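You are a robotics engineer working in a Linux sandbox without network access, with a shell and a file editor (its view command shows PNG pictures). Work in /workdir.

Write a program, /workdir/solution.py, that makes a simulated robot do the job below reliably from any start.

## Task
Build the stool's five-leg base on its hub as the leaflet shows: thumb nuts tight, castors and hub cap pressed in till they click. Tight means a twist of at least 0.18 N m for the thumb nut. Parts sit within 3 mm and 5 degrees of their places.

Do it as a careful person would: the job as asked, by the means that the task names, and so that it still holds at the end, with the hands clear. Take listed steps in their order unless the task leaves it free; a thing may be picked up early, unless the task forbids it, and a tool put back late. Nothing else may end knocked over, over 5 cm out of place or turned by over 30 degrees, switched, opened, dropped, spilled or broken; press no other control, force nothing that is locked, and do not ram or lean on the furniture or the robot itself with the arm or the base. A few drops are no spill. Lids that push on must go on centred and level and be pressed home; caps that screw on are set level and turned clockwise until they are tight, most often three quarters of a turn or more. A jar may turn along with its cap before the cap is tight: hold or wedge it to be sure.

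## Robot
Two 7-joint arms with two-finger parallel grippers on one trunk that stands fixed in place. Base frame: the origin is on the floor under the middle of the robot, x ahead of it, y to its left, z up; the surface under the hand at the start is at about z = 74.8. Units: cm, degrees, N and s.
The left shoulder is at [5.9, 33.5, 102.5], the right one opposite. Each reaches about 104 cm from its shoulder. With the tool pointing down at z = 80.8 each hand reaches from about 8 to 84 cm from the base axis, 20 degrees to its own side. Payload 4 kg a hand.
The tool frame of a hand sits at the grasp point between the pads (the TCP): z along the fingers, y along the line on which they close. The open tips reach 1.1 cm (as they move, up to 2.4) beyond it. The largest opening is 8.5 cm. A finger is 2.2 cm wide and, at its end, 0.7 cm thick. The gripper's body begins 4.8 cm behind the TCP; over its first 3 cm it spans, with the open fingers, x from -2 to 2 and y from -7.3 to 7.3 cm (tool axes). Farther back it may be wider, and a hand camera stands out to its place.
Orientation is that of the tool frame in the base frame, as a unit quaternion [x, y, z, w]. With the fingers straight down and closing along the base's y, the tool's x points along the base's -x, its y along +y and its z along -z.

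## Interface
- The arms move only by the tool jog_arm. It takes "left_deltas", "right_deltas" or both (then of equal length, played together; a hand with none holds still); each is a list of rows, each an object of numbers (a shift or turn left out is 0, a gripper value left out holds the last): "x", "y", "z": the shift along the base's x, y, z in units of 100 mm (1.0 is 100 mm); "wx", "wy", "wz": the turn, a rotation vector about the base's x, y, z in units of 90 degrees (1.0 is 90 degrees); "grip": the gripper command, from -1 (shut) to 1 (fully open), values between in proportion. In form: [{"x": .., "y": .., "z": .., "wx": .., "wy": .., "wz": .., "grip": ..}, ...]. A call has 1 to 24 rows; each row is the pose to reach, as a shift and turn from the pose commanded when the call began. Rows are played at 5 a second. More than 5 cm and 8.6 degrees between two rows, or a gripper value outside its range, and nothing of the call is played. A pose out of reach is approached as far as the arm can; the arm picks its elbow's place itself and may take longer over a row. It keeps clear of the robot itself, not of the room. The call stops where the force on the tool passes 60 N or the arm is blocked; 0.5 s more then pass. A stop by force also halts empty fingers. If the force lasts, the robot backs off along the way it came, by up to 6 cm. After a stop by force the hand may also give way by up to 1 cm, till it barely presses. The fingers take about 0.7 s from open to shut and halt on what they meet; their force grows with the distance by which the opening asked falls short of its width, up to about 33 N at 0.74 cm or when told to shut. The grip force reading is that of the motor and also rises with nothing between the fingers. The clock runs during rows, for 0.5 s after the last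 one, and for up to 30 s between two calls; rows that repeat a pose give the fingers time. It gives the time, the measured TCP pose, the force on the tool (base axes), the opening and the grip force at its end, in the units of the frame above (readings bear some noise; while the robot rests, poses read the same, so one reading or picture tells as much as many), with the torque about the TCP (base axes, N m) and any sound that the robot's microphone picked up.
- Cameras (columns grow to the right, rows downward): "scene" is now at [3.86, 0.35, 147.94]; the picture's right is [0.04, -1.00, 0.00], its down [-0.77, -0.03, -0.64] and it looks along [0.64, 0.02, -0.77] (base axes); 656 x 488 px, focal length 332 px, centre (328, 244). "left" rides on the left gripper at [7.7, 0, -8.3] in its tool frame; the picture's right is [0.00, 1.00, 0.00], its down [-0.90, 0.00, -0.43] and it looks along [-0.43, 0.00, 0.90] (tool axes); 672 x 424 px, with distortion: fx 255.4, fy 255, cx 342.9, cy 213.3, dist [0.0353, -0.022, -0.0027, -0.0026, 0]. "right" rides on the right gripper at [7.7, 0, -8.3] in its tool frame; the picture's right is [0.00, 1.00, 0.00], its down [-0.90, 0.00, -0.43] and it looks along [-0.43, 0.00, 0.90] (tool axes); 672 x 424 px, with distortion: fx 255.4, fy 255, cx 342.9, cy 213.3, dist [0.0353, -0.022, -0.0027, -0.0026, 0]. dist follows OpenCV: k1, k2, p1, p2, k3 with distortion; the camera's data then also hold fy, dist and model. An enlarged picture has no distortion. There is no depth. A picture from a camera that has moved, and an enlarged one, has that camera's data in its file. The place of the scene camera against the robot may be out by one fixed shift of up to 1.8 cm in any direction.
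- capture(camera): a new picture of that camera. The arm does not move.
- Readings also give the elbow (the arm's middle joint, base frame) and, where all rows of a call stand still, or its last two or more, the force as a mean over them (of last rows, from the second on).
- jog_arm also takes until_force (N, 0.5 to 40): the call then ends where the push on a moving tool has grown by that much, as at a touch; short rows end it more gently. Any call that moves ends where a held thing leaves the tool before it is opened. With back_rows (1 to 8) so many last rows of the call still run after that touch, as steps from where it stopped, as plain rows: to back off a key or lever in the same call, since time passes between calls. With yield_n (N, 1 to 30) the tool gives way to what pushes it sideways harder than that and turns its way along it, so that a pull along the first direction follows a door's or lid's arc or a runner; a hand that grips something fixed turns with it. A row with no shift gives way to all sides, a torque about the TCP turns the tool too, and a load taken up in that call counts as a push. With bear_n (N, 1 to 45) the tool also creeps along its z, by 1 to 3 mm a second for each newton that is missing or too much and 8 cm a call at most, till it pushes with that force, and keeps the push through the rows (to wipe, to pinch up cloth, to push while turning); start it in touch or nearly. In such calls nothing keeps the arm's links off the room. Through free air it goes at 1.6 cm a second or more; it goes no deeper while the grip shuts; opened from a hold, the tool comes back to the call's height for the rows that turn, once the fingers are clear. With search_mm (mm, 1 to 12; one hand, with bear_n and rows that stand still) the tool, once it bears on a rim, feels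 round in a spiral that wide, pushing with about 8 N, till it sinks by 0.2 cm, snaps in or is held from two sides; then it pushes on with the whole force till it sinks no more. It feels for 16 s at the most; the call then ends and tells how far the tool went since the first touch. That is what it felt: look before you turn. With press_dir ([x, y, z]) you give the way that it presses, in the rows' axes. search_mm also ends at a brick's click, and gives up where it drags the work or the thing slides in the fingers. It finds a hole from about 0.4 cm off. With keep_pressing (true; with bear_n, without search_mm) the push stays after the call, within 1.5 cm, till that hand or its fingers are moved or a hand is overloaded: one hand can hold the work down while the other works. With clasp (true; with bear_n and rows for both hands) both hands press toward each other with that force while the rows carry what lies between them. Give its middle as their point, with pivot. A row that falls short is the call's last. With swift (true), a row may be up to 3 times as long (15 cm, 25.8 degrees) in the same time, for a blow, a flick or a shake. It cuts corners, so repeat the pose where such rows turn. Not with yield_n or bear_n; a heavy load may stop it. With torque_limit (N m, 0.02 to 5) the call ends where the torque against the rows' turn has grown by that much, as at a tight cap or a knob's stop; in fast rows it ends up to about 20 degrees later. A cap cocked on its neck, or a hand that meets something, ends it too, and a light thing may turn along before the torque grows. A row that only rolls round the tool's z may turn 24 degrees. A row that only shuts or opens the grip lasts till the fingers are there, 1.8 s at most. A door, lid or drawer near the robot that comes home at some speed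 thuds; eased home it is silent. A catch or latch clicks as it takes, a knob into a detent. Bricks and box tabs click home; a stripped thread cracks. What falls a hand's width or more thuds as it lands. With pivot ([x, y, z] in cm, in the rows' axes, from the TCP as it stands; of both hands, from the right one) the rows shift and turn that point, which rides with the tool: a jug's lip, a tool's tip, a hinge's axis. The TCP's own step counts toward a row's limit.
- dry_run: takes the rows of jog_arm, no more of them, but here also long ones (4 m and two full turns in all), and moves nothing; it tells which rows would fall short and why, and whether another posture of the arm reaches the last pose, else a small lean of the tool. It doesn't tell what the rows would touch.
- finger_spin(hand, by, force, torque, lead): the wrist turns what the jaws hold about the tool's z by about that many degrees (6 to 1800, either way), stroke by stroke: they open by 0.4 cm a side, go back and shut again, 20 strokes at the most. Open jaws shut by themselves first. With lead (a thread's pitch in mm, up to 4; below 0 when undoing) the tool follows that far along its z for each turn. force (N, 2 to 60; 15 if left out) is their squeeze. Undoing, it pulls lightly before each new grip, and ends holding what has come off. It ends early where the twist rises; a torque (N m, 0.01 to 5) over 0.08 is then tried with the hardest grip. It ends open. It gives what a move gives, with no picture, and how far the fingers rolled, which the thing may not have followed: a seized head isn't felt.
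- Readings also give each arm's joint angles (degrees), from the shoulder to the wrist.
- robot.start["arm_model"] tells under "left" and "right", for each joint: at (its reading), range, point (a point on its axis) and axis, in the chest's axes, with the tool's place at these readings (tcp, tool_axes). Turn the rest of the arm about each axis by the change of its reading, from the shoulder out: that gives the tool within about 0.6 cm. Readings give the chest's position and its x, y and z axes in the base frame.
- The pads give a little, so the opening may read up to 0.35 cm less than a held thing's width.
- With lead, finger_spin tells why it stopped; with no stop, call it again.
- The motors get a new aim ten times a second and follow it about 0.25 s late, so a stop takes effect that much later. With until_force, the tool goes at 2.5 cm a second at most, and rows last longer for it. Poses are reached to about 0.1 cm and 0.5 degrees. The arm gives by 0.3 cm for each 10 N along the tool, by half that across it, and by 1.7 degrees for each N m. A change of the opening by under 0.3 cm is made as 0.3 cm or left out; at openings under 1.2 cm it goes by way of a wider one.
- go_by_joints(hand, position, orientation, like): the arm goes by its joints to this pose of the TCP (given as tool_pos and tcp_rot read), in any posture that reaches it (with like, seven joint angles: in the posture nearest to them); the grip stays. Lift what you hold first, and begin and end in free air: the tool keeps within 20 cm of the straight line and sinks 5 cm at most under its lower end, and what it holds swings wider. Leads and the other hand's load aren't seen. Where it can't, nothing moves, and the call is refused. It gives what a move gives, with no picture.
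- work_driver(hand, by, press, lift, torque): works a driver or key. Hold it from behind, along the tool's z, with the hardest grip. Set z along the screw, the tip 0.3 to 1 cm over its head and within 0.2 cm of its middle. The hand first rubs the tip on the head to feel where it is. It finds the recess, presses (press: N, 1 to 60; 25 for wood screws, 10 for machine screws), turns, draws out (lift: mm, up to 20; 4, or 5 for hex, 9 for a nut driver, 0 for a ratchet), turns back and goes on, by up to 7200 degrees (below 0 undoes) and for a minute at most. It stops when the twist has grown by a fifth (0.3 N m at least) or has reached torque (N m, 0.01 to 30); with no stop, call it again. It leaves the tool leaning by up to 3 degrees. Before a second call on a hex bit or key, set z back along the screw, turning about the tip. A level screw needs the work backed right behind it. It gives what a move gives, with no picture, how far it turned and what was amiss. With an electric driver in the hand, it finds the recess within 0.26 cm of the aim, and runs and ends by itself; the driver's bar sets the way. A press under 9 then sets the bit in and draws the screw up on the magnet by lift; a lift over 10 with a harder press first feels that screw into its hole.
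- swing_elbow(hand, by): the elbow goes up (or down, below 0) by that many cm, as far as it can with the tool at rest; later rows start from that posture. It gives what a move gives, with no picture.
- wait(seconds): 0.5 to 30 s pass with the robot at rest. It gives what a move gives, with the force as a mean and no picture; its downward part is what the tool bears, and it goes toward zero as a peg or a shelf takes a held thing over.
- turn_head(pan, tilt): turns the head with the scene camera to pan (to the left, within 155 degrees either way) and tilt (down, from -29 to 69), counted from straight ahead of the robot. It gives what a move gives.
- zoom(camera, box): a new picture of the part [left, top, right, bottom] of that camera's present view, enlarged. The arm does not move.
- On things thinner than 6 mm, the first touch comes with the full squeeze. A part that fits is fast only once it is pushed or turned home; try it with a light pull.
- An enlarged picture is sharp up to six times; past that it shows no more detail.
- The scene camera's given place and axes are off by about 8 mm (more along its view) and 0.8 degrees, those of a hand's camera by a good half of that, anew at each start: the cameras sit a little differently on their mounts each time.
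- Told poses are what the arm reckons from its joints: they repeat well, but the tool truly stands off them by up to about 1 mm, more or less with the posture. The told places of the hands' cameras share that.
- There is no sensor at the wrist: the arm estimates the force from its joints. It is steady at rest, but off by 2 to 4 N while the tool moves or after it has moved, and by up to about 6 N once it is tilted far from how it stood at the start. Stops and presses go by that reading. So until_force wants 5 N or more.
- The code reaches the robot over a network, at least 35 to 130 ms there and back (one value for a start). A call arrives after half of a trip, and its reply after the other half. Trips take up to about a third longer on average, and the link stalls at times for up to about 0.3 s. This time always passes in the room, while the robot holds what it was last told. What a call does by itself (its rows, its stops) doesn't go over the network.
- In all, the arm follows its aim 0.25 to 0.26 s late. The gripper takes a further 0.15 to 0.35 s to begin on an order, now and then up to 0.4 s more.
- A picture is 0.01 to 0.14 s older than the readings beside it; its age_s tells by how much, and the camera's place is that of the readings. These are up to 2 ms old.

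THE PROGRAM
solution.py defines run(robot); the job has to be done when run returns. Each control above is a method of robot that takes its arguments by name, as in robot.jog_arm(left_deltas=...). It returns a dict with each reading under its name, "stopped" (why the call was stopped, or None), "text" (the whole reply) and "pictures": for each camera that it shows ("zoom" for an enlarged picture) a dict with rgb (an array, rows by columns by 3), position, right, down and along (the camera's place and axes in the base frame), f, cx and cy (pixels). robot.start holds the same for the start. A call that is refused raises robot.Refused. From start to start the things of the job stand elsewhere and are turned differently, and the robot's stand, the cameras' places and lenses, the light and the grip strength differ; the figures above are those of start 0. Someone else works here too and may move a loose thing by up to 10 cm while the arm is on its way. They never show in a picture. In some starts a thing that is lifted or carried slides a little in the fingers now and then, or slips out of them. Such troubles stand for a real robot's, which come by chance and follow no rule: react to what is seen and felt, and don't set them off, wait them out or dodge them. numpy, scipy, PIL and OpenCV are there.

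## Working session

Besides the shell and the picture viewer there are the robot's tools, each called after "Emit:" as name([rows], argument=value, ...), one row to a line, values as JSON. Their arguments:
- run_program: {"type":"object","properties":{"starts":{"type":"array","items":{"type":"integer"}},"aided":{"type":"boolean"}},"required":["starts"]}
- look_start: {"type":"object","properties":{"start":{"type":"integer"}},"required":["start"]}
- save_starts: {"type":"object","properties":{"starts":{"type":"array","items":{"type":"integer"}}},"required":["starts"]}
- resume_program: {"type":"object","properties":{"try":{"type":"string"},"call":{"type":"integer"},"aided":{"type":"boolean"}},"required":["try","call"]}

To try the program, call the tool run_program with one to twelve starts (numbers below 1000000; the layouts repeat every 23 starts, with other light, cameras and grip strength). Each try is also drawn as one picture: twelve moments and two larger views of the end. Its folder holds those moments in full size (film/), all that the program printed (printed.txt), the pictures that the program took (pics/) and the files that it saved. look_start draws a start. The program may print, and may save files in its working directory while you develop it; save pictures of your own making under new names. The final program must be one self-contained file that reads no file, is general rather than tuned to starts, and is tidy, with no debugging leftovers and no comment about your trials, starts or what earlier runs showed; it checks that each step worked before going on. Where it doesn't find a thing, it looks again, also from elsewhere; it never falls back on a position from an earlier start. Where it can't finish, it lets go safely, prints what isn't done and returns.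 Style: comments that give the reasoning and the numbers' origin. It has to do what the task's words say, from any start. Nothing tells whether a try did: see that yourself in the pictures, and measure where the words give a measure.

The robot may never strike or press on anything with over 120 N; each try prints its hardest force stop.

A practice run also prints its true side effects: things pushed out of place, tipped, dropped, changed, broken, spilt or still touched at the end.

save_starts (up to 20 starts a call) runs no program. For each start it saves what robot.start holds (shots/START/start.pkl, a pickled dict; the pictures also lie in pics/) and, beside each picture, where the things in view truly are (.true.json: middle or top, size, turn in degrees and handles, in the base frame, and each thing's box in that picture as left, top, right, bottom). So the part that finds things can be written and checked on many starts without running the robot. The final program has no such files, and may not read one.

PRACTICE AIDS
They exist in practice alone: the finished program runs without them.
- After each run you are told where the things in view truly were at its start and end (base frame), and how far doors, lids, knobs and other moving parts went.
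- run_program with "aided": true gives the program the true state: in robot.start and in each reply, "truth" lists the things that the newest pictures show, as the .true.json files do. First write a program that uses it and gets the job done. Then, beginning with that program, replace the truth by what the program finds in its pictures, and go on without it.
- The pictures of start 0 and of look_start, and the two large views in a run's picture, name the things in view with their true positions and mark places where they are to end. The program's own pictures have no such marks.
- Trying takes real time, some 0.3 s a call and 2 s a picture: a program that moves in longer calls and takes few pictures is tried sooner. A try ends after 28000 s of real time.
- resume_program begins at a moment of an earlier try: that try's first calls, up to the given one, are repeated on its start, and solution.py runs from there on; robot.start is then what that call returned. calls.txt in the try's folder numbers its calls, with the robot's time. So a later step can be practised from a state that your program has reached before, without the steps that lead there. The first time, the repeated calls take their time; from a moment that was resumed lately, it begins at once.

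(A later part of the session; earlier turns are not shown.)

```bash
cd /workdir; cat dev/p70_job.py | head -420
```

```text
# ----------------------------------------------------------------------------------------------
# The job
# ----------------------------------------------------------------------------------------------

# How far above its place a part first meets its counterpart, and how far above it a light push leaves it:
# a nut on the first thread, a castor or the cap on its catch.
ENTRY = {LEG: STUD_TOP, RING: TUBE_TOP - LEG_HEIGHT, NUT: STUD_TOP - LEG_HEIGHT - RING_PLATE,
         CASTOR: STEM_LENGTH, CAP: CAP_PLUG}
SHORT_OF_HOME = {LEG: 0.3, RING: 0.3, NUT: 0.74, CASTOR: 0.55, CAP: 0.45}
PUSHES = {CASTOR: (24, 30), CAP: (15, 22, 30)}  # N; the task says that push fits take up to 30
TWIST = 0.26  # N m: the task's 0.18, and a margin for the error of the wrist's reading
TOLERANCE = 0.3, 5  # cm and degrees, from the task's text


def entry(kind, spot):
    """How far above a spot a part first meets something."""
    return ENTRY[kind] if spot.base else 0


def shows_at(scene, pictures, thing, T):
    """Whether the pictures together confirm that a thing is at a pose."""
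    shown, length = np.sum([edge_evidence(scene, picture, thing, T) for picture in pictures], 0)
    return shown > SHOWN * length


def felt_hold(tool, hold, goal):
    """How a castor sits in the fingers, if its stem has gone part way into its hole and jammed there.

    Whatever the hand had to go aside for that is put down to a turn about the line between the pads.
    """
    believed = carried(tool @ inverse(hold), STEM_MIDDLE)
    miss = carried(goal, STEM_MIDDLE) - believed
    if not 0 < -miss[2] < STEM_LENGTH - 0.5:
        return hold
    way = np.cross(tool[:3, 1], believed - tool[:3, 3])[:2]
    return hold @ turn(EY, -np.degrees(miss[:2] @ way / (way @ way)))


class Job:
    def __init__(self, robot):
        bearing = float(robot.start["head pan, tilt"][0])  # the head starts out looking at the work
        self.link, self.scene, self.head = Link(robot), Scene(bearing), Camera("scene")
        self.arms = [Arm(self.link, "left", bearing), Arm(self.link, "right", bearing)]
        self.planner = Planner(self.scene, self.arms)
        self.last_look = None  # the number of the hand's newest picture, if nothing has been moved since
        self.studied = []  # places that were studied since the last move
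        self.setbacks = 0  # since a part was last seated
        self.sought = None  # how many things were known after the robot last looked everywhere

    def use(self, arm):
        """Only one arm is over the table at a time, and it starts afresh if it has wound itself up."""
        for other in self.arms:
            if other is not arm or other.is_wound_up:
                other.park(self.planner.heights())

    def arm_for(self, point):
        """The nearer one of the arms that take part."""
        return min(self.planner.arms, key=lambda arm: np.linalg.norm(point - arm.shoulder))

    # Looking round

    def head_picture(self):
        """A picture of the whole table with the arms out of the way, enlarged in six parts."""
        scene = self.scene

        def boxes(picture):
            picture.set_balance(scene)
            scene.find_table(picture)
            picture.set_balance(scene)
            corners = picture.pixels(picture.slopes(np.column_stack([scene.table, np.full(4, scene.table_height)])))
            low, high = np.maximum(corners.min(0), 0), np.minimum(corners.max(0), picture.tiles[0][1].shape[1::-1])
            size = (high - low) / (3, 2)
            return [(low + size * k - 4, low + size * (k + np.ones(2)) + 4) for k in np.ndindex(3, 2)]

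        self.use(None)
        return self.link.picture(self.head, boxes)

    def read_table(self, picture):
        """Finds the fixtures first, as their wood helps to balance the colours for the parts."""
        self.scene.search(picture, FIXTURES, self.scene.middle, 70)
        picture.set_balance(self.scene)
        self.scene.refresh(picture, self.scene.middle, 65)

    def view(self, arm, point, distance, radius, side=None):
        """A picture of a point, from as nearly this side of it as is easy, or None if it can't be seen."""
        self.use(arm)
        heights = self.planner.heights()
        poses, cost = arm.viewpoints(point, distance, heights)
        if not len(poses):
            return None
        ways = unit(carried(poses, HAND_CAMERA) - point)
        if side is not None:
            hidden = heights.rise(point + np.arange(5.0, distance)[:, None, None] * ways).max(0) > 0
            cost += angle_between(ways, side) / 12 + 3 * hidden
        arm.travel(poses[np.argmin(cost)], heights)
        return arm.look(self.scene, point, radius)

    def look_everywhere(self):
        """With the head, and then with the hands from close by for as long as a part is missing."""
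        self.read_table(self.head_picture())
        hub = self.scene.hub
        # Each look covers 15 cm round its point, so points 19 cm apart leave no gaps.
        points = carried(pose(hub) @ turn(EZ, self.scene.facing), square(7, 19).reshape(-1, 3))
        points = points[self.scene.within_table(points) > 0]
        for point in sorted(points, key=lambda p: (self.arm_for(p).side, np.linalg.norm(p - hub))):
            if self.scene.missing(PARTS):
                picture = self.view(self.arm_for(point), point, 28, 15)
                if picture:
                    self.scene.refresh(picture, point, 13)
        self.sought = len(self.scene.things)

    def views_of_hub(self, arm):
        """Six pictures of the hub, from two distances, with the hand turned and leaning as differently as it can."""
        hub, heights, views = self.scene.hub, self.planner.heights(), []
        for distance in (29, 22) * 3:
            poses, cost = arm.viewpoints(hub, distance, heights)
            if views:
                cost -= np.min([angle_between(poses[:, :3, 0], T[:3, 0]) / 60
                                + angle_between(poses[:, :3, 2], T[:3, 2]) / 25 for T in views], 0)
            views += [poses[np.argmin(cost)]] if len(poses) else []
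        self.use(arm)
        pictures = []
        for T in sorted(views, key=lambda T: arm.posture(T).roll):
            self.attempt(arm.travel, T, heights)  # if the arm falls short, a view from there serves as well
            pictures.append(arm.look(self.scene, hub, 9))
        return pictures

    def calibrate(self, arm, first):
        """Finds where the hand's camera truly sits: only from its true place do all views of the hub agree.

        The first arm also fixes where the hub is, and the second how far its own reckoning is off from that.
        """
        scene, stand, pictures = self.scene, self.scene.stand, self.views_of_hub(arm)
        if first:
            # By the task's figures the head's camera may be 3 cm out, and a hand's by 0.7 cm and 0.7 degrees.
            T = fit(scene, pictures, stand, stand.pose, leeway(2, (0, 0, 2)), (4, 4, 3, 2, 1.5), count=200)
            self.move_hub(T)
            for picture in pictures:
                picture.set_balance(scene)
        T = fit(scene, pictures, stand, stand.pose, leeway(1, (0, 0, 1)) if first else leeway(0.2, 0),
                (2, 2, 1.5, 1, 0.7, 0.5, 0.3, 0.2, 0.15, 0.1, 0.1), leeway(0.7, 0.7), 500)
        if not shows_at(scene, pictures, stand, T):
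            arm.camera.mount = np.eye(4)
            raise Setback(f"the {arm.name} camera's pictures of the hub don't agree")
        if first:
            self.move_hub(T)
        else:
            arm.offset += (stand.pose - T)[:3, 3]

    def move_hub(self, T):
        """Corrects the hub's pose. What the head saw along with it is off by the same shift, but hardly turned."""
        scene = self.scene
        way = T[:3, 3] - scene.hub
        for thing in scene.things:
            thing.pose = T if thing.kind is STAND else pose(way) @ thing.pose
        scene.table, scene.table_height = scene.table + way[:2], scene.table_height + way[2]

    def measure(self, kit):
        """Castors will be stood in the kit's rail, so that has to be known as well as the hub."""
        arm, halves = self.arm_for(kit.centre), (kit.pose @ RAIL_HOLES[[1, 3]])[:, :3, 3]
        pictures = list(filter(None, (self.view(arm, half, 26, 15) for half in halves)))
        if pictures:
            spread = leeway((1, 1, 0), (0, 0, 1))
            kit.pose = fit(self.scene, pictures, kit, kit.pose, spread, (2, 1.4, 1, 0.7, 0.4, 0.25, 0.15), count=600)
            if not shows_at(self.scene, pictures, kit, kit.pose):
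                raise Setback("the kit isn't where the head saw it")

    def get_ready(self, pan):
        """Finds the things on the table, with the head turned this way, and sets all three cameras right."""
        scene = self.scene
        scene.things.clear()
        self.head.mount = np.eye(4)
        self.link.call("turn_head", pan=float(pan), tilt=50)
        picture = self.head_picture()
        self.read_table(picture)
        if not scene.all(STAND):
            raise Setback("the hub isn't to be seen")
        stand, seen_at = scene.stand, scene.hub
        # An arm that can hardly get a look at the hub takes no part. The nearer arm goes first.
        arms = [arm for arm in self.arms if len(arm.viewpoints(scene.hub, 29, self.planner.heights())[0]) > 5]
        if not arms:
            raise Setback("the hub is out of reach")
        self.planner.arms = sorted(arms, key=lambda arm: np.linalg.norm(scene.hub - arm.shoulder))
        for arm in self.planner.arms:
            self.calibrate(arm, arm is self.planner.arms[0])
        # With the hub known, the head's camera can be set right too, and its picture read again.
        self.head.mount = inverse(picture.told) @ pose(scene.hub - seen_at) @ picture.told
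        fit(scene, [picture], stand, stand.pose, leeway(0, 0), (2, 1.4, 1, 0.7, 0.5, 0.3, 0.2), leeway(1, 0.7), 500)
        scene.things[:] = [stand]
        scene.find_table(picture)
        self.read_table(picture)
        for kit in scene.all(KIT):
            self.measure(kit)

    # Moving a part

    def inspect(self, move):
        """Brings the hand to hover before a part and looks at it from there, since it may have been moved."""
        arm, thing = move.arm, move.thing
        self.use(arm)
        if not self.is_feasible(move):
            return
        if abs(arm.opening - move.width - move.spare) > 0.3:
            arm.grip(move.width + move.spare)
        if not self.attempt(arm.travel, move.pick @ shift(z=-HOVER), self.planner.heights()):
            self.planner.shunned.append((arm, move.pick))
            return
        picture = arm.look(self.scene, thing.centre, thing.kind.shape.radius + 2)
        self.last_look = picture.number
        self.scene.refresh(picture, thing.centre, 13)
        found = self.found_again(thing)
        if found and found.known:
            found.seen_in = self.last_look  # it may be hidden from here, but nothing speaks against it
        if found and not self.is_confirmed(found):
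            if self.was_studied(found):
                self.planner.shunned.append((arm, move.pick))
            self.study(arm, found)

    def found_again(self, thing):
        """The loose thing that stands for this one after a new look, or None."""
        distances = {other: np.linalg.norm(other.centre - thing.centre) for other in self.scene.loose(thing.kind)}
        return min((other for other in distances if distances[other] < 12), key=distances.get, default=None)

    def study(self, arm, thing):
        """Looks at a part from above and from both ends of its y axis, which for a castor is its axle."""
        self.studied.append(thing.centre)
        thing.known, radius = False, thing.kind.shape.radius + 2
        pictures = [self.view(arm, thing.centre, 21, radius, EZ)]
        if pictures[0]:
            self.scene.refresh(pictures[0], thing.centre, 13)
            thing = self.found_again(thing)
        if not (pictures[0] and thing):
            return
        for side in carried(turn(EZ, heading(thing.pose[:3, 1])) @ turn(EY, [55.0, -55]), EZ):
            with contextlib.suppress(Setback):  # if a view is out of reach, the others have to do
                pictures.append(self.view(arm, thing.centre, 21, radius, side))
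        pictures = [picture for picture in pictures if picture and self.scene.in_view(picture, thing) > 0.3]
        if pictures:
            self.scene.cross_check(pictures, thing)

    def study_one_of(self, things):
        """Studies the first of these that may yet be known better, and tells whether there was one."""
        thing = next((thing for thing in things if not (thing.known or self.was_studied(thing))), None)
        if thing:
            self.study(self.arm_for(thing.centre), thing)
        return thing is not None

    def was_studied(self, thing):
        return any(np.linalg.norm(place - thing.centre) < 3 for place in self.studied)

    def is_feasible(self, move):
        """Whether the robot agrees that the arm can make a move. If not, the pose that is to blame is shunned."""
        goal = move.spot.pose @ move.hold
        move.arm.raise_elbow(15)
        if move.arm.can_follow([move.pick, goal], self.planner.heights(move.thing)):
            return True
        reaches = move.arm.can_follow([move.pick], self.planner.heights(move.thing))
        self.planner.shunned += 2 * [(move.arm, goal if reaches else move.pick)]
        return False

    def is_confirmed(self, thing):
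        """Whether the hand's last look showed a part well enough to take it."""
        # Only a castor that lies on a wheel's face or stands in the rail is sure to be read rightly from one side.
        plain = thing.kind is not CASTOR or abs(thing.pose[2, 1]) > 0.7 or self.planner.hole_of(thing)
        return thing.seen_in == self.last_look and (thing.known or (plain and thing.trust > SURE))

    def reach_for(self, move):
        """Puts the open fingers round a part, and tells whether it lies between them as planned."""
        arm, thing = move.arm, move.thing
        if abs(arm.opening - move.width - move.spare) > 0.15:
            arm.grip(move.width + move.spare)
        arm.move(move.pick @ shift(z=-HOVER + 0.5))
        if not arm.feel_exactly_to(move.pick):
            return False
        # Somebody may have moved it even now.
        picture = arm.look(self.scene, thing.centre, thing.kind.shape.radius + 1)
        return self.scene.in_view(picture, thing) < 0.3 or self.sits_at(picture, thing, thing.pose, 0.6, 12)

    def take(self, move):
        """Grips a part and tells whether that worked; if not, the hand is back where it hovered."""
        arm = move.arm
        if self.reach_for(move):
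            arm.grip(0)
            # The fingers stop at the part's width, give or take the pads' 0.3 cm, only if they have it as planned.
            if abs(arm.opening - move.width) < 0.3:
                return True
            arm.grip(move.width + move.spare)
        arm.move(move.pick @ shift(z=-HOVER))
        return False

    def lift(self, arm, height):
        """Pulls lightly on what the hand holds, and tells whether it came along."""
        return arm.feel_to(shift(z=height) @ arm.tool, 11)

    def find_in_hand(self, arm, thing, picture):
        """Where the picture shows the held part."""
        scene, kind, tool, believed = self.scene, thing.kind, arm.tool, thing.pose
        # The pads fix the part along their line. It can slide between them, most easily downward, and turn
        # about that line; but a castor's turn can't be told from the wheels' side, where its stem is hidden.
        # A leg that was picked askew may have been turned square.
        told = not (kind is CASTOR and arm.hold[0, 0] > 0.7)
        little = leeway((0.08, 0.04, 0.15), (0.7, 1.5 * told, 2), tool, tool)
        much = leeway((0.4, 0.05, 0.7), (10 if kind is LEG else 3, 10 * told, 5), tool, tool)
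        changes = [np.eye(4), pose(1.2 * (tool[:3, 1] * tool[2, 1] - EZ))]
        if kind is CASTOR and told:
            # A push on its stem turns it easily, and its wheel then looks much the same as before.
            pads = tool @ shift(z=fingertip(arm.opening) - 0.8)
            changes.extend(pads @ turn(EY, [15.0, -15, 30, -30, 45, -45]) @ inverse(pads))
        poses = [fit(scene, [picture], thing, believed, little, (0.3, 0.2, 0.12, 0.08))]
        poses += [fit(scene, [picture], thing, T @ believed, much, (1, 1, 0.7, 0.4, 0.2, 0.12, 0.08)) for T in changes]
        shares = np.array([edge_share(scene, picture, thing, T) for T in poses])
        if shares.max() < (0.42 if kind is CASTOR else 0.3):  # a castor's wheel alone gives 0.3, however it is turned
            raise Setback(f"the {kind.name} doesn't sit in the fingers as it should")
        # A freer fit always finds a few more edges, so it has to be clearly better.
        return poses[np.argmax(shares - np.minimum(0.08 * np.arange(len(poses)), 0.1))]

    def sight_in(self, arm, thing, spot):
        """From one picture over the spot, finds how the part sits in the fingers, and gives where it has to go."""
        scene, kind = self.scene, thing.kind
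        thing.pose = arm.tool @ inverse(arm.hold)
        picture = arm.look(scene, (thing.centre + spot.pose[:3, 3]) / 2, kind.shape.radius + 3)
        thing.pose = self.find_in_hand(arm, thing, picture)
        arm.hold = inverse(thing.pose) @ arm.tool
        goal = spot.pose
        if spot.base:
            # The arm's own reckoning is up to a millimetre out, and differently so in each posture.
            base, spread = spot.base, leeway((0.12, 0.12, 0.03), (0, 0, 0.15))
            seen = fit(scene, [picture.cropped()], base, base.pose, spread, (0.3, 0.2, 0.12, 0.08), count=1200)
            goal = seen @ inverse(base.pose) @ goal
        if kind in (NUT, CAP):
            goal = goal @ turn(EZ, step_of(inverse(goal) @ thing.pose)[5])
        return goal

    def lower(self, arm, kind, goal, spot):
        """Sets a part down lightly, and tells whether it has gone as deep as it should."""
        def gap():
            return (arm.tool - home)[2, 3]

        home = goal @ arm.hold
        # A part that has turned in the fingers may need a pose that the hand can't take.
        if lean_of(home) > STEEPEST + 5 or not arm.feel_exactly_to(shift(z=entry(kind, spot) + 0.5) @ home):
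            raise Setback(f"the {kind.name} can't be brought over its place")
        # A stop needs 5 N or more to be told from the reading's error; short rows keep the touch gentle.
        arm.move(shift(z=-0.3) @ home, 0.17, until_force=6)
        if spot.base and gap() > SHORT_OF_HOME[kind]:
            arm.push(8, search_mm=3)
            # The rail has no catch: a castor that stops short of home there, or beyond, has turned in the fingers.
            return -0.4 < gap() < SHORT_OF_HOME[kind] if is_seat(spot) else abs(gap()) < 0.22
        # A castor that meets nothing on its way down has gone by the side of its hole.
        return not (spot.base and kind is CASTOR and gap() < -0.18)

    def press_home(self, arm, kind):
        """Presses a castor or the cap till it clicks, and tells whether it did."""
        for force in PUSHES[kind]:
            if self.link.has_heard(CATCHING):
                return True
            arm.push(force)
        return self.link.has_heard(CATCHING)

    def drive_home(self, arm, kind, spot):
        """Gives the full push to a castor or cap that has caught in its seat unheard."""
        if is_seat(spot) and kind in PUSHES:
            arm.push(PUSHES[kind][-1])

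    def tighten(self, arm):
        """Spins a nut down, and tells whether it became tight."""
        arm.gripping = False  # the spin ends with the fingers open
        # The nut has six turns to go at 1 mm a turn, and a call makes two or more.
        for _ in range(5):
            reply = self.link.call("finger_spin", hand=arm.name, by=1800, lead=1.0, torque=TWIST, force=15)
            if "torque" in (reply["stopped"] or ""):
                return True
        return False

    def let_go(self, arm, width):
        """Opens the fingers a little and backs off along them."""
        if arm.opening < width + LETTING_GO - 0.3:
            arm.grip(width + LETTING_GO)
        arm.move(arm.tool @ shift(z=-HOVER), 0.8)

    def deliver(self, move, spot):
        """Carries the held part to a spot and puts it there, looking anew before each of three attempts."""
        arm, thing, kind = move.arm, move.thing, move.thing.kind
        push_fit, above = is_seat(spot) and kind in PUSHES, shift(z=entry(kind, spot) + CLEARANCE)
        load = carried(inverse(arm.hold), kind.shape.edge_points[::5])
        arm.travel(above @ spot.pose @ arm.hold, self.planner.heights(thing), load)
        for _ in range(3):
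            goal = self.sight_in(arm, thing, spot)
            self.link.sounds.difference_update(CATCHING)
            if self.lower(arm, kind, goal, spot) and (not push_fit or self.press_home(arm, kind)):
                break
            height = (above @ goal @ arm.hold - arm.tool)[2, 3]
            if kind is CASTOR:
                arm.hold = felt_hold(arm.tool, arm.hold, goal)
            if not self.lift(arm, height):
                self.drive_home(arm, kind, spot)  # it has caught after all
                break
        else:
            raise Setback(f"the {kind.name} doesn't go in")
        self.leave(move, spot, goal, *TOLERANCE)

    def leave(self, move, spot, goal, length, degrees):
        """Tightens a nut, lets go of the part, and looks whether it is within so many cm and degrees of its goal."""
        arm, thing = move.arm, move.thing
        fast = is_seat(spot) and (thing.kind is not NUT or self.tighten(arm))
        self.let_go(arm, move.width)
        thing.pose, thing.trust = goal, SURE
        picture = arm.look(self.scene, thing.centre, thing.kind.shape.radius + 2.5)
        self.last_look = picture.number
        if fast and self.sits_at(picture, thing, goal, length, degrees):
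            thing.pose, thing.fixed, self.setbacks = spot.pose, True, 0
            self.planner.visited.clear()
        else:
            self.planner.visited.append(thing.centre)
        self.scene.refresh(picture, thing.centre, 13)

    def sits_at(self, picture, thing, goal, length, degrees):
        """Whether the picture shows a part within so many cm and degrees of a pose."""
```

```bash
cd /workdir; sed -n 420,560p dev/p70_job.py; cat dev/z_log.py
```

```text
        """Whether the picture shows a part within so many cm and degrees of a pose."""
        T = fit(self.scene, [picture], thing, goal, leeway((0.2, 0.2, 0.3), 3), (0.6, 0.4, 0.25, 0.15, 0.1))
        away, turned = np.linalg.norm(carried(T - goal, thing.kind.shape.middle)), turned_apart(thing.kind, T, goal)
        return away < length and turned < degrees and shows_at(self.scene, [picture], thing, T)

    def transfer(self, move):
        """Makes a move with the hand that hovers before its part. What won't go in is set down in the open."""
        arm, thing, planner = move.arm, move.thing, self.planner
        origin = planner.hole_of(thing) or Spot(thing.pose, None)
        if not self.is_feasible(move):
            return
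        self.last_look, self.studied = None, []
        if not self.take(move):
            planner.shunned.append((arm, move.pick))
            return
        arm.hold, thing.trust, thing.known = move.hold, 0, False
        if not self.lift(arm, 1.5):
            self.leave_stuck(move)
            return
        try:
            self.deliver(move, move.spot)
        except Setback as setback:
            if not arm.holds_something:
                raise
            print(f"{setback}; it is set down to be taken anew")
            planner.shunned += [(arm, move.pick), (arm, move.spot.pose @ move.hold)]
            self.deliver(move, planner.refuge(move) or origin)
            self.study(arm, thing)

    def leave_stuck(self, move):
        """A part that doesn't come along is wedged, or has caught in its seat and is now driven fully home."""
        arm, thing = move.arm, move.thing
        spot = self.planner.seat_of(thing) or Spot(thing.pose, None)
        arm.move(move.pick)
        self.planner.shunned.append((arm, move.pick))
        self.drive_home(arm, thing.kind, spot)
        self.leave(move, spot, spot.pose, 0.6, 10)

    def let_go_safely(self):
        """Any hand that still holds a part sets it down where it is; then the hands rise."""
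        for arm in self.arms:
            if not arm.is_at(arm.parking, 1, 5):
                if arm.holds_something:
                    arm.move(shift(z=self.scene.table_height - arm.tool[2, 3]) @ arm.tool, 0.3, until_force=6)
                    arm.grip(arm.opening + LETTING_GO)
                arm.move(shift(z=max(0, self.scene.table_height + 14 - arm.tool[2, 3])) @ arm.tool)

    # The whole

    def unfinished(self):
        """The kinds of part that aren't all in place yet, in the leaflet's order."""
        return [kind for kind in PARTS if sum(thing.fixed for thing in self.scene.all(kind)) < kind.count]

    def review(self):
        """Looks at the base from above, and takes any part that is no longer in its seat for loose."""
        hub = self.scene.hub
        picture = self.view(self.arm_for(hub), hub, 36, 22, EZ)
        if not picture:
            return
        # The ring's shiny plate shows too few edges from here; the nuts couldn't sit rightly without it.
        for thing in [thing for thing in self.scene.things if thing.fixed and thing.kind in (LEG, NUT, CASTOR, CAP)]:
            if self.scene.in_view(picture, thing) > 0.5 and not self.sits_at(picture, thing, thing.pose, 0.5, 10):
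                print(f"a {thing.kind.name} is no longer in its seat")
                thing.fixed, thing.trust = False, 0
        self.scene.refresh(picture, hub, 22)

    def mind_catches(self, move):
        """If a push fit was heard to come apart during a move, those near its ends have to be pressed in again."""
        if self.link.has_heard(UNCATCHING):
            ends = np.array([move.pick[:3, 3], move.spot.pose[:3, 3]])
            for thing in self.scene.things:
                near = np.linalg.norm(ends - thing.centre, axis=1).min() < 12  # the hand's half span, and a castor
                if near and thing.fixed and thing.kind in PUSHES and thing is not move.thing:
                    thing.fixed, thing.trust = False, 0

    def step(self):
        """Plans from what is known, and then either looks at the part that is next or moves it."""
        if self.scene.missing(PARTS) and len(self.scene.things) != self.sought:
            self.look_everywhere()
        kind, loose = self.unfinished()[0], self.scene.loose()
        # A part that was hardly recognised may really lie elsewhere, and be in the way there.
        if self.study_one_of(thing for thing in loose if thing.trust < DOUBTFUL):
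            return
        move = self.planner.next_move(kind)
        if move is None:
            # A part may only seem to be beyond help because its pose was misread.
            if self.study_one_of(thing for thing in loose if thing.kind is kind or self.planner.is_clutter(thing)):
                return
            self.planner.shunned.clear()
            raise Setback(f"there is no way to go on with the {kind.name}")
        if self.is_confirmed(move.thing) and is_poised(move.arm, move.pick):
            try:
                self.transfer(move)
            finally:
                self.mind_catches(move)
        else:
            self.inspect(move)
        if kind not in self.unfinished():
            self.review()

    def attempt(self, action, *arguments):
        """Does something, and tells whether it went without a setback."""
        try:
            action(*arguments)
        except (Setback, ValueError) as setback:  # numpy raises the latter if there is nothing to reckon with
            print(setback)
            return False
        return True

    def build(self):
        """Works till the base is built or there is no getting further. After a setback it looks round afresh."""
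        if not any(self.attempt(self.get_ready, pan) for pan in self.scene.bearing + np.array([0, -15, 15])):
            return
        # A part takes two steps a move and seldom more than three moves; the limits only end a vain circle.
        for _ in range(300):
            if not self.unfinished() or self.setbacks > 10:
                break
            if not self.attempt(self.step):
                self.setbacks += 1
                self.attempt(self.let_go_safely)
                self.attempt(self.look_everywhere)


def run(robot):
    job = Job(robot)
    job.build()
    job.attempt(job.let_go_safely)
    job.attempt(job.use, None)
    for kind in job.unfinished():
        left = kind.count - sum(thing.fixed for thing in job.scene.all(kind))
        print(f"Not done: {kind.name}, {left} of {kind.count} not in place")
    if not job.unfinished():
        print("The base is built.")


# ======================= development logging (not part of the solution) =======================
import pickle as _pk, time as _tm, traceback as _tb, sys as _sys
np.set_printoptions(precision=2, suppress=True, linewidth=200)
_LOG = open('log.txt', 'w', buffering=1); _CALLS = open('calls.log', 'w', buffering=1)
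_D = dict(n=0, job=None, truth=None, t0=_tm.time(), clock=0)
def _log(*a): print('#%d t%.0f' % (_D['n'], _D['clock']), *a, file=_LOG)
_print = print
def print(*a, **k):
    if 'file' not in k: _log('PRINT', *a)
    if a and isinstance(a[0], ValueError): _log('VALUEERROR', _tb.format_exc())
    _print(*a, **k)
def _wrap(cls, name, before=None, after=None):
    f = getattr(cls, name)
    def g(self, *a, **k):
        c = before(self, *a, **k) if before else None
        r = f(self, *a, **k)
        if after: after(self, r, c, *a, **k)
        return r
    setattr(cls, name, g)
def _after_call(self, r, c, control, **k):
    _D['n'] += 1; _D['clock'] = r.get('clock', _D['clock'])
    if r.get('truth'): _D['truth'] = r['truth']
    h = k.get('hand') or next((x[:-7] for x in k if x.endswith('_deltas')), None)
    opt = {a: b for a, b in k.items() if not a.endswith('_deltas') and a not in ('hand', 'box')}
    rows = k.get(str(h) + '_deltas')
    s = '%d t%.0f %s %s %s %s' % (_D['n'], _D['clock'], control, h or '', len(rows) if rows else '', opt or '')
    if rows and 'grip' in rows[0]: s += ' grip %.1f' % ((rows[0]['grip'] + 1) * 4.25)
    if h and h + '_tool_pos' in r: s += ' p%s F%s T%s w%s q%s' % (r[h + '_tool_pos'], r[h + '_force'], r[h + '_torque'], r[h + '_grip_width'], np.round(r[h + '_joint angles']).astype(int).tolist())
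    ex = {a: b for a, b in r.items() if not a.startswith(('left_', 'right_', 'chest', 'head', 'stopped')) and 'allow' not in a and a not in ('text', 'pictures', 'clock', 'truth')}
    print(s, r.get('stopped') or '', ex or '', file=_CALLS)
    if r.get('heard'): _log('   heard', r['heard'])
    if any('short' in a for a in r): _log('   short', [b for a, b in r.items() if 'short' in a][0][-170:])
    if r.get('stopped') and 'until_force' not in k and control != 'finger_spin': _log('   stopped', r['stopped'][:150], {a: b for a, b in ex.items() if 'went' in a})
    if control == 'finger_spin': _log('   spin', r.get('fingers rolled'), r.get('stopped'))
_wrap(Link, 'call', after=_after_call)
def _state():
    j = _D['job']
    return dict(things=[(t.kind.name, t.pose.copy(), t.fixed, t.trust) for t in j.scene.things], table=j.scene.table, h=j.scene.table_height, bearing=j.scene.bearing)
def _after_pic(self, p, c, camera, boxes, **known):
    tiles = [dict(s, rgb=cv2.imencode('.png', s['rgb'])[1]) for s, _ in p.tiles]
    arm = next((a for a in _D['job'].arms if a.name == camera.name), None)
    p.tag = _D['n']
    _pk.dump(dict(_state(), tiles=tiles, cam=camera.name, mount=camera.mount, offset=known.get('offset', np.zeros(3)).copy(), tool=arm and arm.tool, opening=arm and arm.opening, hold=arm and arm.hold, truth=_D['truth']), open('look%04d.pkl' % _D['n'], 'wb'))
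_wrap(Link, 'picture', after=_after_pic)
def _desc(t): return '%s%s/%.0f e%.2f' % (t.kind.name, t.centre.round(1), angle_between(t.pose[:3, 2], EZ), t.trust)
def _mv(m): return '%s %s -> %s%s c%.1f w%.1f+%.1f lean %.0f/%.0f' % (m.arm.name, _desc(m.thing), m.spot.base.kind.name if m.spot.base else 'free', m.spot.pose[:3, 3].round(0), m.cost, m.width, m.spare, lean_of(m.pick), lean_of(m.spot.pose @ m.hold))
_wrap(Job, '__init__', after=lambda s, r, c, robot: _D.update(job=s))
_wrap(Job, 'inspect', before=lambda s, m: _log('inspect', _mv(m)))
_wrap(Job, 'transfer', before=lambda s, m: _log('TRANSFER', _mv(m)))
_wrap(Job, 'look_everywhere', before=lambda s: _log('look everywhere; missing', [k.name for k in s.scene.missing(PARTS)]))
_wrap(Job, 'take', after=lambda s, r, c, m: None if r and abs(m.arm.opening - m.width) < .2 else _log('   take', r, m.arm.opening))
_wrap(Job, 'calibrate', after=lambda s, r, c, arm, first: _log('calibrated', arm.name, step_of(arm.camera.mount), arm.offset, step_of(s.scene.all(STAND)[0].pose)))
_wrap(Job, 'read_table', after=lambda s, r, c, p: _log('table', len(s.scene.things), [_desc(t) for t in s.scene.things if t.edges < .4 or t.kind in FIXTURES]))
def _tr(kind, T):
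    names = {LEG: 'stool leg', RING: 'clamp ring', NUT: 'thumb nut', CASTOR: 'stool castor', CAP: 'hub cap'}
    c = carried(T, {LEG: (6.25, 0, 1.2), CASTOR: (0, 0, -1.4), NUT: (0, 0, 1.2), RING: (0, 0, .6), CAP: (0, 0, .9)}[kind])
    L = [t for t in _D['truth'] or [] if t['name'] == names[kind]]
    if not L: return ''
    t = min(L, key=lambda t: np.linalg.norm(c - t['centre']))
    return 'true%s/%s' % ((np.array(t['centre']) - c).round(2), t['tilt'])
def _after_sight(s, r, hold, arm, thing, spot):
    _log('   in hand', step_of(inverse(arm.hold) @ hold), 'goal', (r - spot.pose)[:3, 3], _tr(thing.kind, thing.pose))
_wrap(Job, 'sight_in', before=lambda s, arm, thing, spot: arm.hold, after=_after_sight)
_wrap(Job, 'lower', after=lambda s, r, c, arm, kind, goal, spot: _log('   lower', r, step_of(inverse(goal) @ arm.tool @ inverse(arm.hold)), 'F', arm.reading('force')))
_wrap(Planner, 'refuge', after=lambda s, r, c, m: _log('   refuge', r and r.pose[:3, 3], r and r.pose[2, :3], r and lean_of(r.pose @ m.arm.hold)))
def _after_sits(s, r, c, p, thing, goal, length, degrees):
    T = fit(s.scene, [p], thing, goal, leeway((0.2, 0.2, 0.3), 3), (0.6, 0.4, 0.25, 0.15, 0.1))
    _log('   sits' if degrees < 12 else '   between', r, 'e%.2f' % np.divide(*edge_evidence(s.scene, p, thing, T)), carried(T - goal, thing.kind.shape.middle), '%.1f' % turned_apart(thing.kind, T, goal), _tr(thing.kind, goal))
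    if r and degrees < 12: _D['idle'] = 0
_wrap(Job, 'lift', after=lambda s, r, c, arm, h: r or _log('   lift stuck', arm.reading('force')))
_wrap(Job, 'sits_at', after=_after_sits)
_wrap(Scene, 'cross_check', after=lambda s, r, c, pics, t: _log('   cross', len(pics), _desc(s.things[-1]), s.things[-1].pose[2, :3], _tr(t.kind, s.things[-1].pose)))
_wrap(Job, 'review', before=lambda s: _log('review'))
_wrap(Job, 'study', before=lambda s, arm, t: _log('   study', _desc(t)))
class _Abort(Exception): pass
def _before_step(s):
    _D['idle'] = _D.get('idle', -20) + 1
    if _D["idle"] > 45: raise _Abort()
_wrap(Job, 'step', before=_before_step)
def _before_refresh(s, p, c, r): return [(t.kind, t.pose.copy(), t.centre) for t in s.loose()], _tm.process_time()
def _after_refresh(s, r, c, p, centre, radius):
    old, t0 = c; out = []
    for t in s.loose():
        d = [np.linalg.norm(t.centre - x) for k, T, x in old if k is t.kind]
        if (not d or min(d) > .6) and len(old) > 0: out.append('new ' + _desc(t))
    for k, T, x in old:
        if not any(np.linalg.norm(t.centre - x) < .6 for t in s.loose(k)): out.append('gone %s%s' % (k.name, x.round(1)))
    if out or _tm.process_time() - t0 > 8: _log('   refresh %.0fs' % (_tm.process_time() - t0), '; '.join(out))
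_wrap(Scene, 'refresh', before=_before_refresh, after=_after_refresh)
_run = run
def run(robot):
    try: _run(robot)
    except _Abort: _log('ABORT')
    except BaseException:
        _log('CRASH', _tb.format_exc()); raise
    finally: _log('end real %.0f s, %d MB' % (_tm.time() - _D['t0'], __import__('resource').getrusage(0).ru_maxrss / 1024))
```

```bash
cd /workdir; cat dev/p50_robot.py
```

```text
# ----------------------------------------------------------------------------------------------
# The arms
# ----------------------------------------------------------------------------------------------

# From the task's text: the left shoulder, the hand camera in the tool frame, and the arm's give in cm per N.
SHOULDER = np.array([5.9, 33.5, 102.5])
HAND_CAMERA, HAND_CAMERA_WAY = np.array([7.7, 0, -8.3]), np.array([-0.43, 0, 0.9])
GIVE = 0.03
UPPER_ARM, FOREARM, HAND = 42.1, 31.4, 31.0  # from the arm's model; the hand runs from the wrist to the TCP
# Beside the table and out of the head's view of it; the joint angles follow from the arm's model, with the elbow up.
PARKING, PARKED_JOINTS = np.array([30, 73, 99, 0, 0, 0, -10.0]), [-59, 24, 0, 87, 0, 69, 69]
HOVER = 8.0  # this far back along the fingers, the hand camera has the grasp point in the middle of its picture
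CLEARANCE = 2.0  # a part is carried so far over everything, since it may slide down in the fingers by 1.5 cm
CATCHING, UNCATCHING = ("snap", "click"), ("pop",)  # the sounds of a push fit

Posture = collections.namedtuple("Posture", "stretch bend twist roll azimuth room reach slant")


class Setback(Exception):
    """A step went otherwise than planned."""


def tool_pose(coordinates):
    """The tool's pose from seven numbers: position, lean from upright (a rotation vector), the camera's heading."""
    coordinates = np.asarray(coordinates, float)
    return nudge(coordinates[..., :6]) @ turn(EZ, coordinates[..., 6]) @ turn(EX, 180)


def tool_coordinates(T):
    """The inverse of tool_pose."""
    lean = swing(-EZ, T[:3, 2])
    return np.array([*T[:3, 3], *step_of(lean)[3:], heading((inverse(lean) @ T)[:3, 0])])


def lean_of(T):
    return angle_between(T[..., :3, 2], -EZ)


def in_steps(corners, length, degrees=7.5):
    """Tool poses along straight lines through these coordinates, the first left out, at most so far apart.

    The robot allows 5 cm and 8.6 degrees between two rows.
    """
    steps = []
    for a, b in zip(corners, corners[1:]):
        turning = np.linalg.norm((b - a)[3:6]) + abs((b - a)[6])
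        count = int(max(np.linalg.norm((b - a)[:3]) / length, turning / degrees)) + 1
        steps.extend(np.linspace(a, b, count + 1)[1:])
    return tool_pose(steps)


def as_rows(start, poses):
    """Tool poses as the robot wants them: from the start, in units of 10 cm and 90 degrees."""
    shifts = (poses[:, :3, 3] - start[:3, 3]) / 10
    turns = step_of(poses @ inverse(start))[:, 3:] / 90
    return [dict(zip(("x", "y", "z", "wx", "wy", "wz"), map(float, row))) for row in np.hstack([shifts, turns])]


@functools.lru_cache(None)
def gripper_points(closed, opened):
    """Points on the fingers, as they stand at both openings, and points on the rest of the hand."""
    def thinned(pieces, spacing):
        shape = Shape(pieces, spacing)
        # The pads' corners come first, so that they are among those kept.
        points = np.vstack([*pieces[0][0], *pieces[1][0], shape.corners, shape.edge_points])
        return points[np.unique(np.round(points / spacing), axis=0, return_index=True)[1]]

    fingers = np.vstack([thinned(finger_pieces(opening), 0.7) for opening in {closed, opened}])
    return fingers, thinned(body_pieces(), 2.0)


def headroom(heights, T, closed, opened, margin):
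    """How far the gripper stays above the map at tool poses T, with the margin to the sides."""
    fingers, body = gripper_points(round(closed, 1), round(opened, 1))
    # The body's mesh is rough, so it gets more room.
    return -np.maximum(heights.rise(carried(T, fingers), margin).max(-1),
                       heights.rise(carried(T, body), 1.0).max(-1) + 0.6)


def headroom_from_hover(heights, T, closed, opened, margin):
    """The same for the whole way between hovering and T."""
    return np.min([headroom(heights, T @ shift(z=-back), closed, opened, margin) for back in (0, HOVER / 2, HOVER)], 0)


class Link:
    """Passes calls to the robot and keeps its newest readings."""

    def __init__(self, robot):
        self.robot, self.readings = robot, robot.start
        self.sounds = set()  # those that were heard and haven't been asked about yet

    def call(self, control, **arguments):
        try:
            reply = getattr(self.robot, control)(**arguments)
        except self.robot.Refused as refusal:
            raise Setback(f"{control} was refused: {refusal}") from refusal
        if "left_tool_pos" in reply:
            self.readings = reply
        self.sounds.update(sound for sound in CATCHING + UNCATCHING if sound in str(reply.get("heard", "")))
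        return reply

    def has_heard(self, sounds):
        """Whether one of these sounds was heard since the last time that they were asked about."""
        heard = self.sounds.intersection(sounds)
        self.sounds -= heard
        return bool(heard)

    def picture(self, camera, boxes, **known):
        """A whole picture, and enlarged parts of it. boxes(picture) gives their corners in pixels."""
        picture = Picture(camera, self.call("capture", camera=camera.name)["pictures"][camera.name], **known)
        size = np.array(picture.tiles[0][1].shape[1::-1], float)
        for low, high in boxes(picture):
            # A zoom keeps the picture's proportions, and shows no more detail beyond six times.
            half = size / 2 * np.clip(np.max((high - low) / size), 1 / 6, 0.9)
            middle = np.clip((low + high) / 2, half, size - half)
            reply = self.call("zoom", camera=camera.name, box=[*map(float, middle - half), *map(float, middle + half)])
            picture.add(reply["pictures"]["zoom"])
        return picture


class Arm:
    def __init__(self, link, name, bearing):
        self.link, self.name, self.camera = link, name, Camera(name)
        self.side = 1 if name == "left" else -1
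        self.shoulder = SHOULDER * (1, self.side, 1)
        self.gripping = False
        self.hold = np.eye(4)  # the tool's pose in the frame of the part that it holds
        self.offset = np.zeros(3)  # makes the told places of the two arms agree
        # If the work lies to this arm's side, it parks that much farther round.
        farther = max(0, self.side * bearing)
        self.parking = (pose(self.shoulder) @ turn(EZ, self.side * farther) @ pose(-self.shoulder)
                        @ tool_pose(PARKING * (1, self.side, 1, 1, 1, 1, self.side)))
        self.parked_joints = [PARKED_JOINTS[0] - farther, *PARKED_JOINTS[1:]]

    def reading(self, what):
        return self.link.readings[f"{self.name}_{what}"]

    @property
    def tool(self):
        return pose(self.reading("tool_pos") + self.offset, Rotation.from_quat(self.reading("tcp_rot")).as_matrix())

    @property
    def opening(self):
        return self.reading("grip_width")

    @property
    def holds_something(self):
        return self.gripping and self.opening > 0.9  # the thinnest thing that is gripped is a nut's sleeve, 1.36 cm

    def posture(self, T):
        """How the arm would stand for these tool poses, with its elbow up and, as it likes it, a little outward.

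        Bend, twist and roll are the angles of the wrist's joints; the stretch runs from the shoulder to the wrist.
        """
        x, z = T[..., :3, 0], T[..., :3, 2]
        line = T[..., :3, 3] - HAND * z - self.shoulder
        stretch, along = np.linalg.norm(line, axis=-1, keepdims=True), unit(line)
        up = unit(EZ - along * along[..., 2:])
        foot = (UPPER_ARM ** 2 - FOREARM ** 2 + stretch ** 2) / (2 * stretch)
        aside = unit(up + 0.15 * self.side * np.cross(up, along))
        elbow = foot * along + np.sqrt(np.maximum(UPPER_ARM ** 2 - foot ** 2, 1)) * aside
        forearm = line - elbow
        hinge = unit(np.cross(forearm, z))
        roll = np.degrees(np.arctan2(np.sum(x * hinge, -1), np.sum(x * np.cross(z, hinge), -1)))
        twist = angle_between(hinge, np.cross(elbow, forearm))
        # The wrist's room is its distance from the line between the shoulders.
        wrist = line + self.shoulder
        room = np.hypot(wrist[..., 0] - SHOULDER[0], np.maximum(np.abs(wrist[..., 1]) - SHOULDER[1], 0))
        # The upper arm's slant is counted from upright, toward the wrist.
        level = line * (1, 1, 0)
        slant = 90 - angle_between(elbow, level)
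        return Posture(stretch[..., 0], angle_between(forearm, z), twist, roll, heading(line), room, level, slant)

    def strain(self, T):
        """A cost that grows toward the ends of the joints' ranges, and is infinite beyond them."""
        p = self.posture(T)
        # Each entry: a value, where it begins to be awkward, and where it ends. The hard ends keep a little
        # inside the arm's model: elbow 2 to 145 degrees, wrist bend 117, last joint 175. With the upper arm
        # upright the first and third joints are in line, and wind up against each other.
        ranges = [(p.stretch, 66, 72.3), (-p.stretch, -33, -25.3), (p.bend, 95, 112), (p.twist, 60, 140),
                  (np.abs(p.roll), 110, 150), (-p.room, -17, -9), (-p.slant, -18, -4)]
        shares = np.array([np.maximum(0, (value - easy) / (end - easy)) for value, easy, end in ranges])
        return np.where(shares.max(0) > 1, np.inf, (shares ** 2).sum(0) + np.maximum(0, 25 - p.bend) / 25)

    def route(self, start, target, heights, load=np.zeros((0, 3)), roll=None):
        """The corners of a way that lifts the gripper and its load just enough to clear everything."""
        a, b = tool_coordinates(start), tool_coordinates(target)
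        # The last joint can't pass its stop, so the hand may have to turn the long way round.
        now, then = self.posture(start), self.posture(target)
        expected = then.roll - (now.roll if roll is None else roll) + wrapped(then.azimuth - now.azimuth)
        b[6] = a[6] + expected + wrapped(b[6] - a[6] - expected)
        count = int(max(np.linalg.norm((b - a)[:3]) / 2.5, np.linalg.norm((b - a)[3:]) / 7)) + 1
        line = np.linspace(a, b, count + 1)
        if count > 1:
            # The wrist goes round the shoulder, not over it; 42 cm out the upper arm slants by about 20 degrees.
            reach = self.posture(tool_pose(line)).reach
            radius = np.linalg.norm(reach, axis=1)
            least = np.linspace(*np.minimum(radius[[0, -1]], 42), count + 1)
            line[:, :3] += unit(reach) * np.maximum(0, least - radius)[:, None]
            points = carried(tool_pose(line), np.vstack([*gripper_points(4.0, 8.5), load]))
            rise = heights.rise(points, 1.6)
            # The wall is no thing to go over. Any loose thing that isn't on the map is under 6 cm high.
            rise = np.maximum(np.where(rise < 50, rise, 0) + CLEARANCE, heights.table_height + 6 - points[..., 2])
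            need = ndimage.maximum_filter1d(line[:, 2] + rise.max(1), 3)
            # The way rises once and sinks once.
            arch = np.minimum(np.maximum.accumulate(need), np.maximum.accumulate(need[::-1])[::-1])
            line[:, 2] = np.maximum(line[:, 2], arch)
        corners = np.vstack([a, line, b])
        return corners[np.append(True, np.abs(np.diff(corners, axis=0)).max(1) > 0)]

    @property
    def roll(self):
        """The last joint's angle, counted as in a posture."""
        return -self.side * self.reading("joint angles")[6]

    def jog(self, rows, **options):
        reply = self.link.call("jog_arm", **{f"{self.name}_deltas": rows}, **options)
        if "left the tool" in (reply["stopped"] or ""):
            self.gripping = False
            raise Setback("a part slipped out of the fingers")
        return reply

    def play(self, poses, **options):
        """Moves through the poses, and tells whether that went to the end."""
        start = self.tool
        # 23 rows turn by less than half a turn, so that their rotation vectors don't jump.
        for part in np.array_split(poses, (len(poses) + 22) // 23):
            if self.jog(as_rows(start, part), **options)["stopped"]:
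                return False
            start = part[-1]
        return True

    def is_at(self, target, length, degrees):
        return bool(are_near(self.tool, target, length, degrees))

    def move(self, target, step=1.5, **options):
        """Goes straight to a pose nearby, and tells whether it got there."""
        a, b = tool_coordinates(self.tool), tool_coordinates(target)
        b[6] = a[6] + wrapped(b[6] - a[6])
        return self.play(in_steps([a, b], step, 5), **options) and self.is_at(target, 0.5, 3)

    def feel_to(self, target, force=8):
        """The same, but gently, stopping at anything that is in the way."""
        # The force reading wanders while the arm moves, so one stop doesn't prove an obstacle.
        return self.move(target, 0.35, until_force=force) or self.move(target, 0.2, until_force=7)

    def feel_exactly_to(self, target):
        """A second move takes out what the first one has left over."""
        return self.feel_to(target) and (self.is_at(target, 0.025, 0.2) or self.move(target))

    def travel(self, target, heights, load=np.zeros((0, 3))):
        """Goes to a pose over everything on the map. The load is a held part's points in the tool frame."""
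        corners = self.route(self.tool, target, heights, load, self.roll)
        if len(corners) > 1 and not (self.play(in_steps(corners, 3.0)) and self.is_at(target, 0.7, 3)):
            raise Setback(f"the {self.name} arm fell short of a pose")

    def can_follow(self, targets, heights):
        """Asks the robot whether it would reach these poses one after the other."""
        corners = [tool_coordinates(self.tool)]
        for k, target in enumerate(targets):
            route = self.route(targets[k - 1] if k else self.tool, target, heights, roll=None if k else self.roll)
            route[:, 6] += 360 * np.round((corners[-1][6] - route[0, 6]) / 360)
            # A dry run takes long rows, but few: six to a route show which way the hand turns.
            corners.extend(route[np.unique(np.linspace(0, len(route) - 1, 7).round().astype(int))[1:]])
        rows = as_rows(self.tool, tool_pose(corners[1:]))
        return not any("short" in key for key in self.link.call("dry_run", **{f"{self.name}_deltas": rows}))

    def push(self, force, **options):
        """Presses down, and then takes the push off again. A search times itself; a plain push lasts 1.4 s."""
        self.jog([{}] * (1 if options else 7), bear_n=force, press_dir=[0, 0, -1], **options)
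        self.jog([{"z": GIVE * float(np.clip(self.reading("force")[2], 0, force)) / 10}])

    def grip(self, opening):
        """Sets the fingers' opening; 0 is the hardest grip."""
        self.gripping = opening == 0
        self.jog([{"grip": float(min(opening / 4.25 - 1, 1))}])

    def look(self, scene, point, radius):
        """A picture from where the hand is, with what lies within the radius of the point enlarged."""
        def boxes(picture):
            middle = picture.pixels(picture.slopes(point))
            half = picture.tiles[0][0]["f"] * radius / np.linalg.norm(point - picture.eye)
            return [(middle - half, middle + half)]

        gripper = gripper_shape(round(self.opening, 1)), self.tool
        picture = self.link.picture(self.camera, boxes, offset=self.offset, gripper=gripper)
        picture.set_balance(scene)
        return picture

    def viewpoints(self, point, distance, heights):
        """Tool poses in reach and in free air from which the camera looks at the point, with their strains."""
        ways = turn(EZ, np.arange(0.0, 360, 45))[:, :3, 0]
        leans = np.vstack([np.zeros(3), 20 * ways, 35 * ways])
        poses = tool_pose([[*point, *lean, yaw] for lean in leans for yaw in range(0, 360, 30)])
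        poses = poses @ pose(-HAND_CAMERA - distance * HAND_CAMERA_WAY)
        strain = self.strain(poses) + lean_of(poses) / 40
        good = np.isfinite(strain) & (headroom(heights, poses, 8.5, 8.5, 1.6) > 3)
        return poses[good], strain[good]

    @property
    def is_wound_up(self):
        """Whether the shoulder has flipped over or the elbow is far aside, which the planner doesn't count on."""
        first, second, third = self.reading("joint angles")[:3]
        return abs(first) > 125 or second < 0 or abs(third) > 90

    def raise_elbow(self, tolerance):
        """The elbow drifts aside as the arm works, which uses up the last joint's range."""
        if abs(wrapped(self.roll - self.posture(self.tool).roll)) > tolerance:
            self.link.call("swing_elbow", hand=self.name, by=15)

    def park(self, heights):
        """Takes the hand out of the way, and leaves the arm in the posture that the planner counts on."""
        if self.is_at(self.parking, 1, 5) and not self.is_wound_up:
            return
        try:
            self.travel(self.parking, heights)
        except Setback:
            self.move(shift(z=max(0, heights.table_height + 30 - self.tool[2, 3])) @ self.tool)
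        if self.is_wound_up or not self.is_at(self.parking, 1, 5):
            self.link.call("go_by_joints", hand=self.name, like=self.parked_joints,
                           position=(self.parking[:3, 3] - self.offset).tolist(),
                           orientation=Rotation.from_matrix(self.parking[:3, :3]).as_quat().tolist())
        else:
            self.raise_elbow(8)
```

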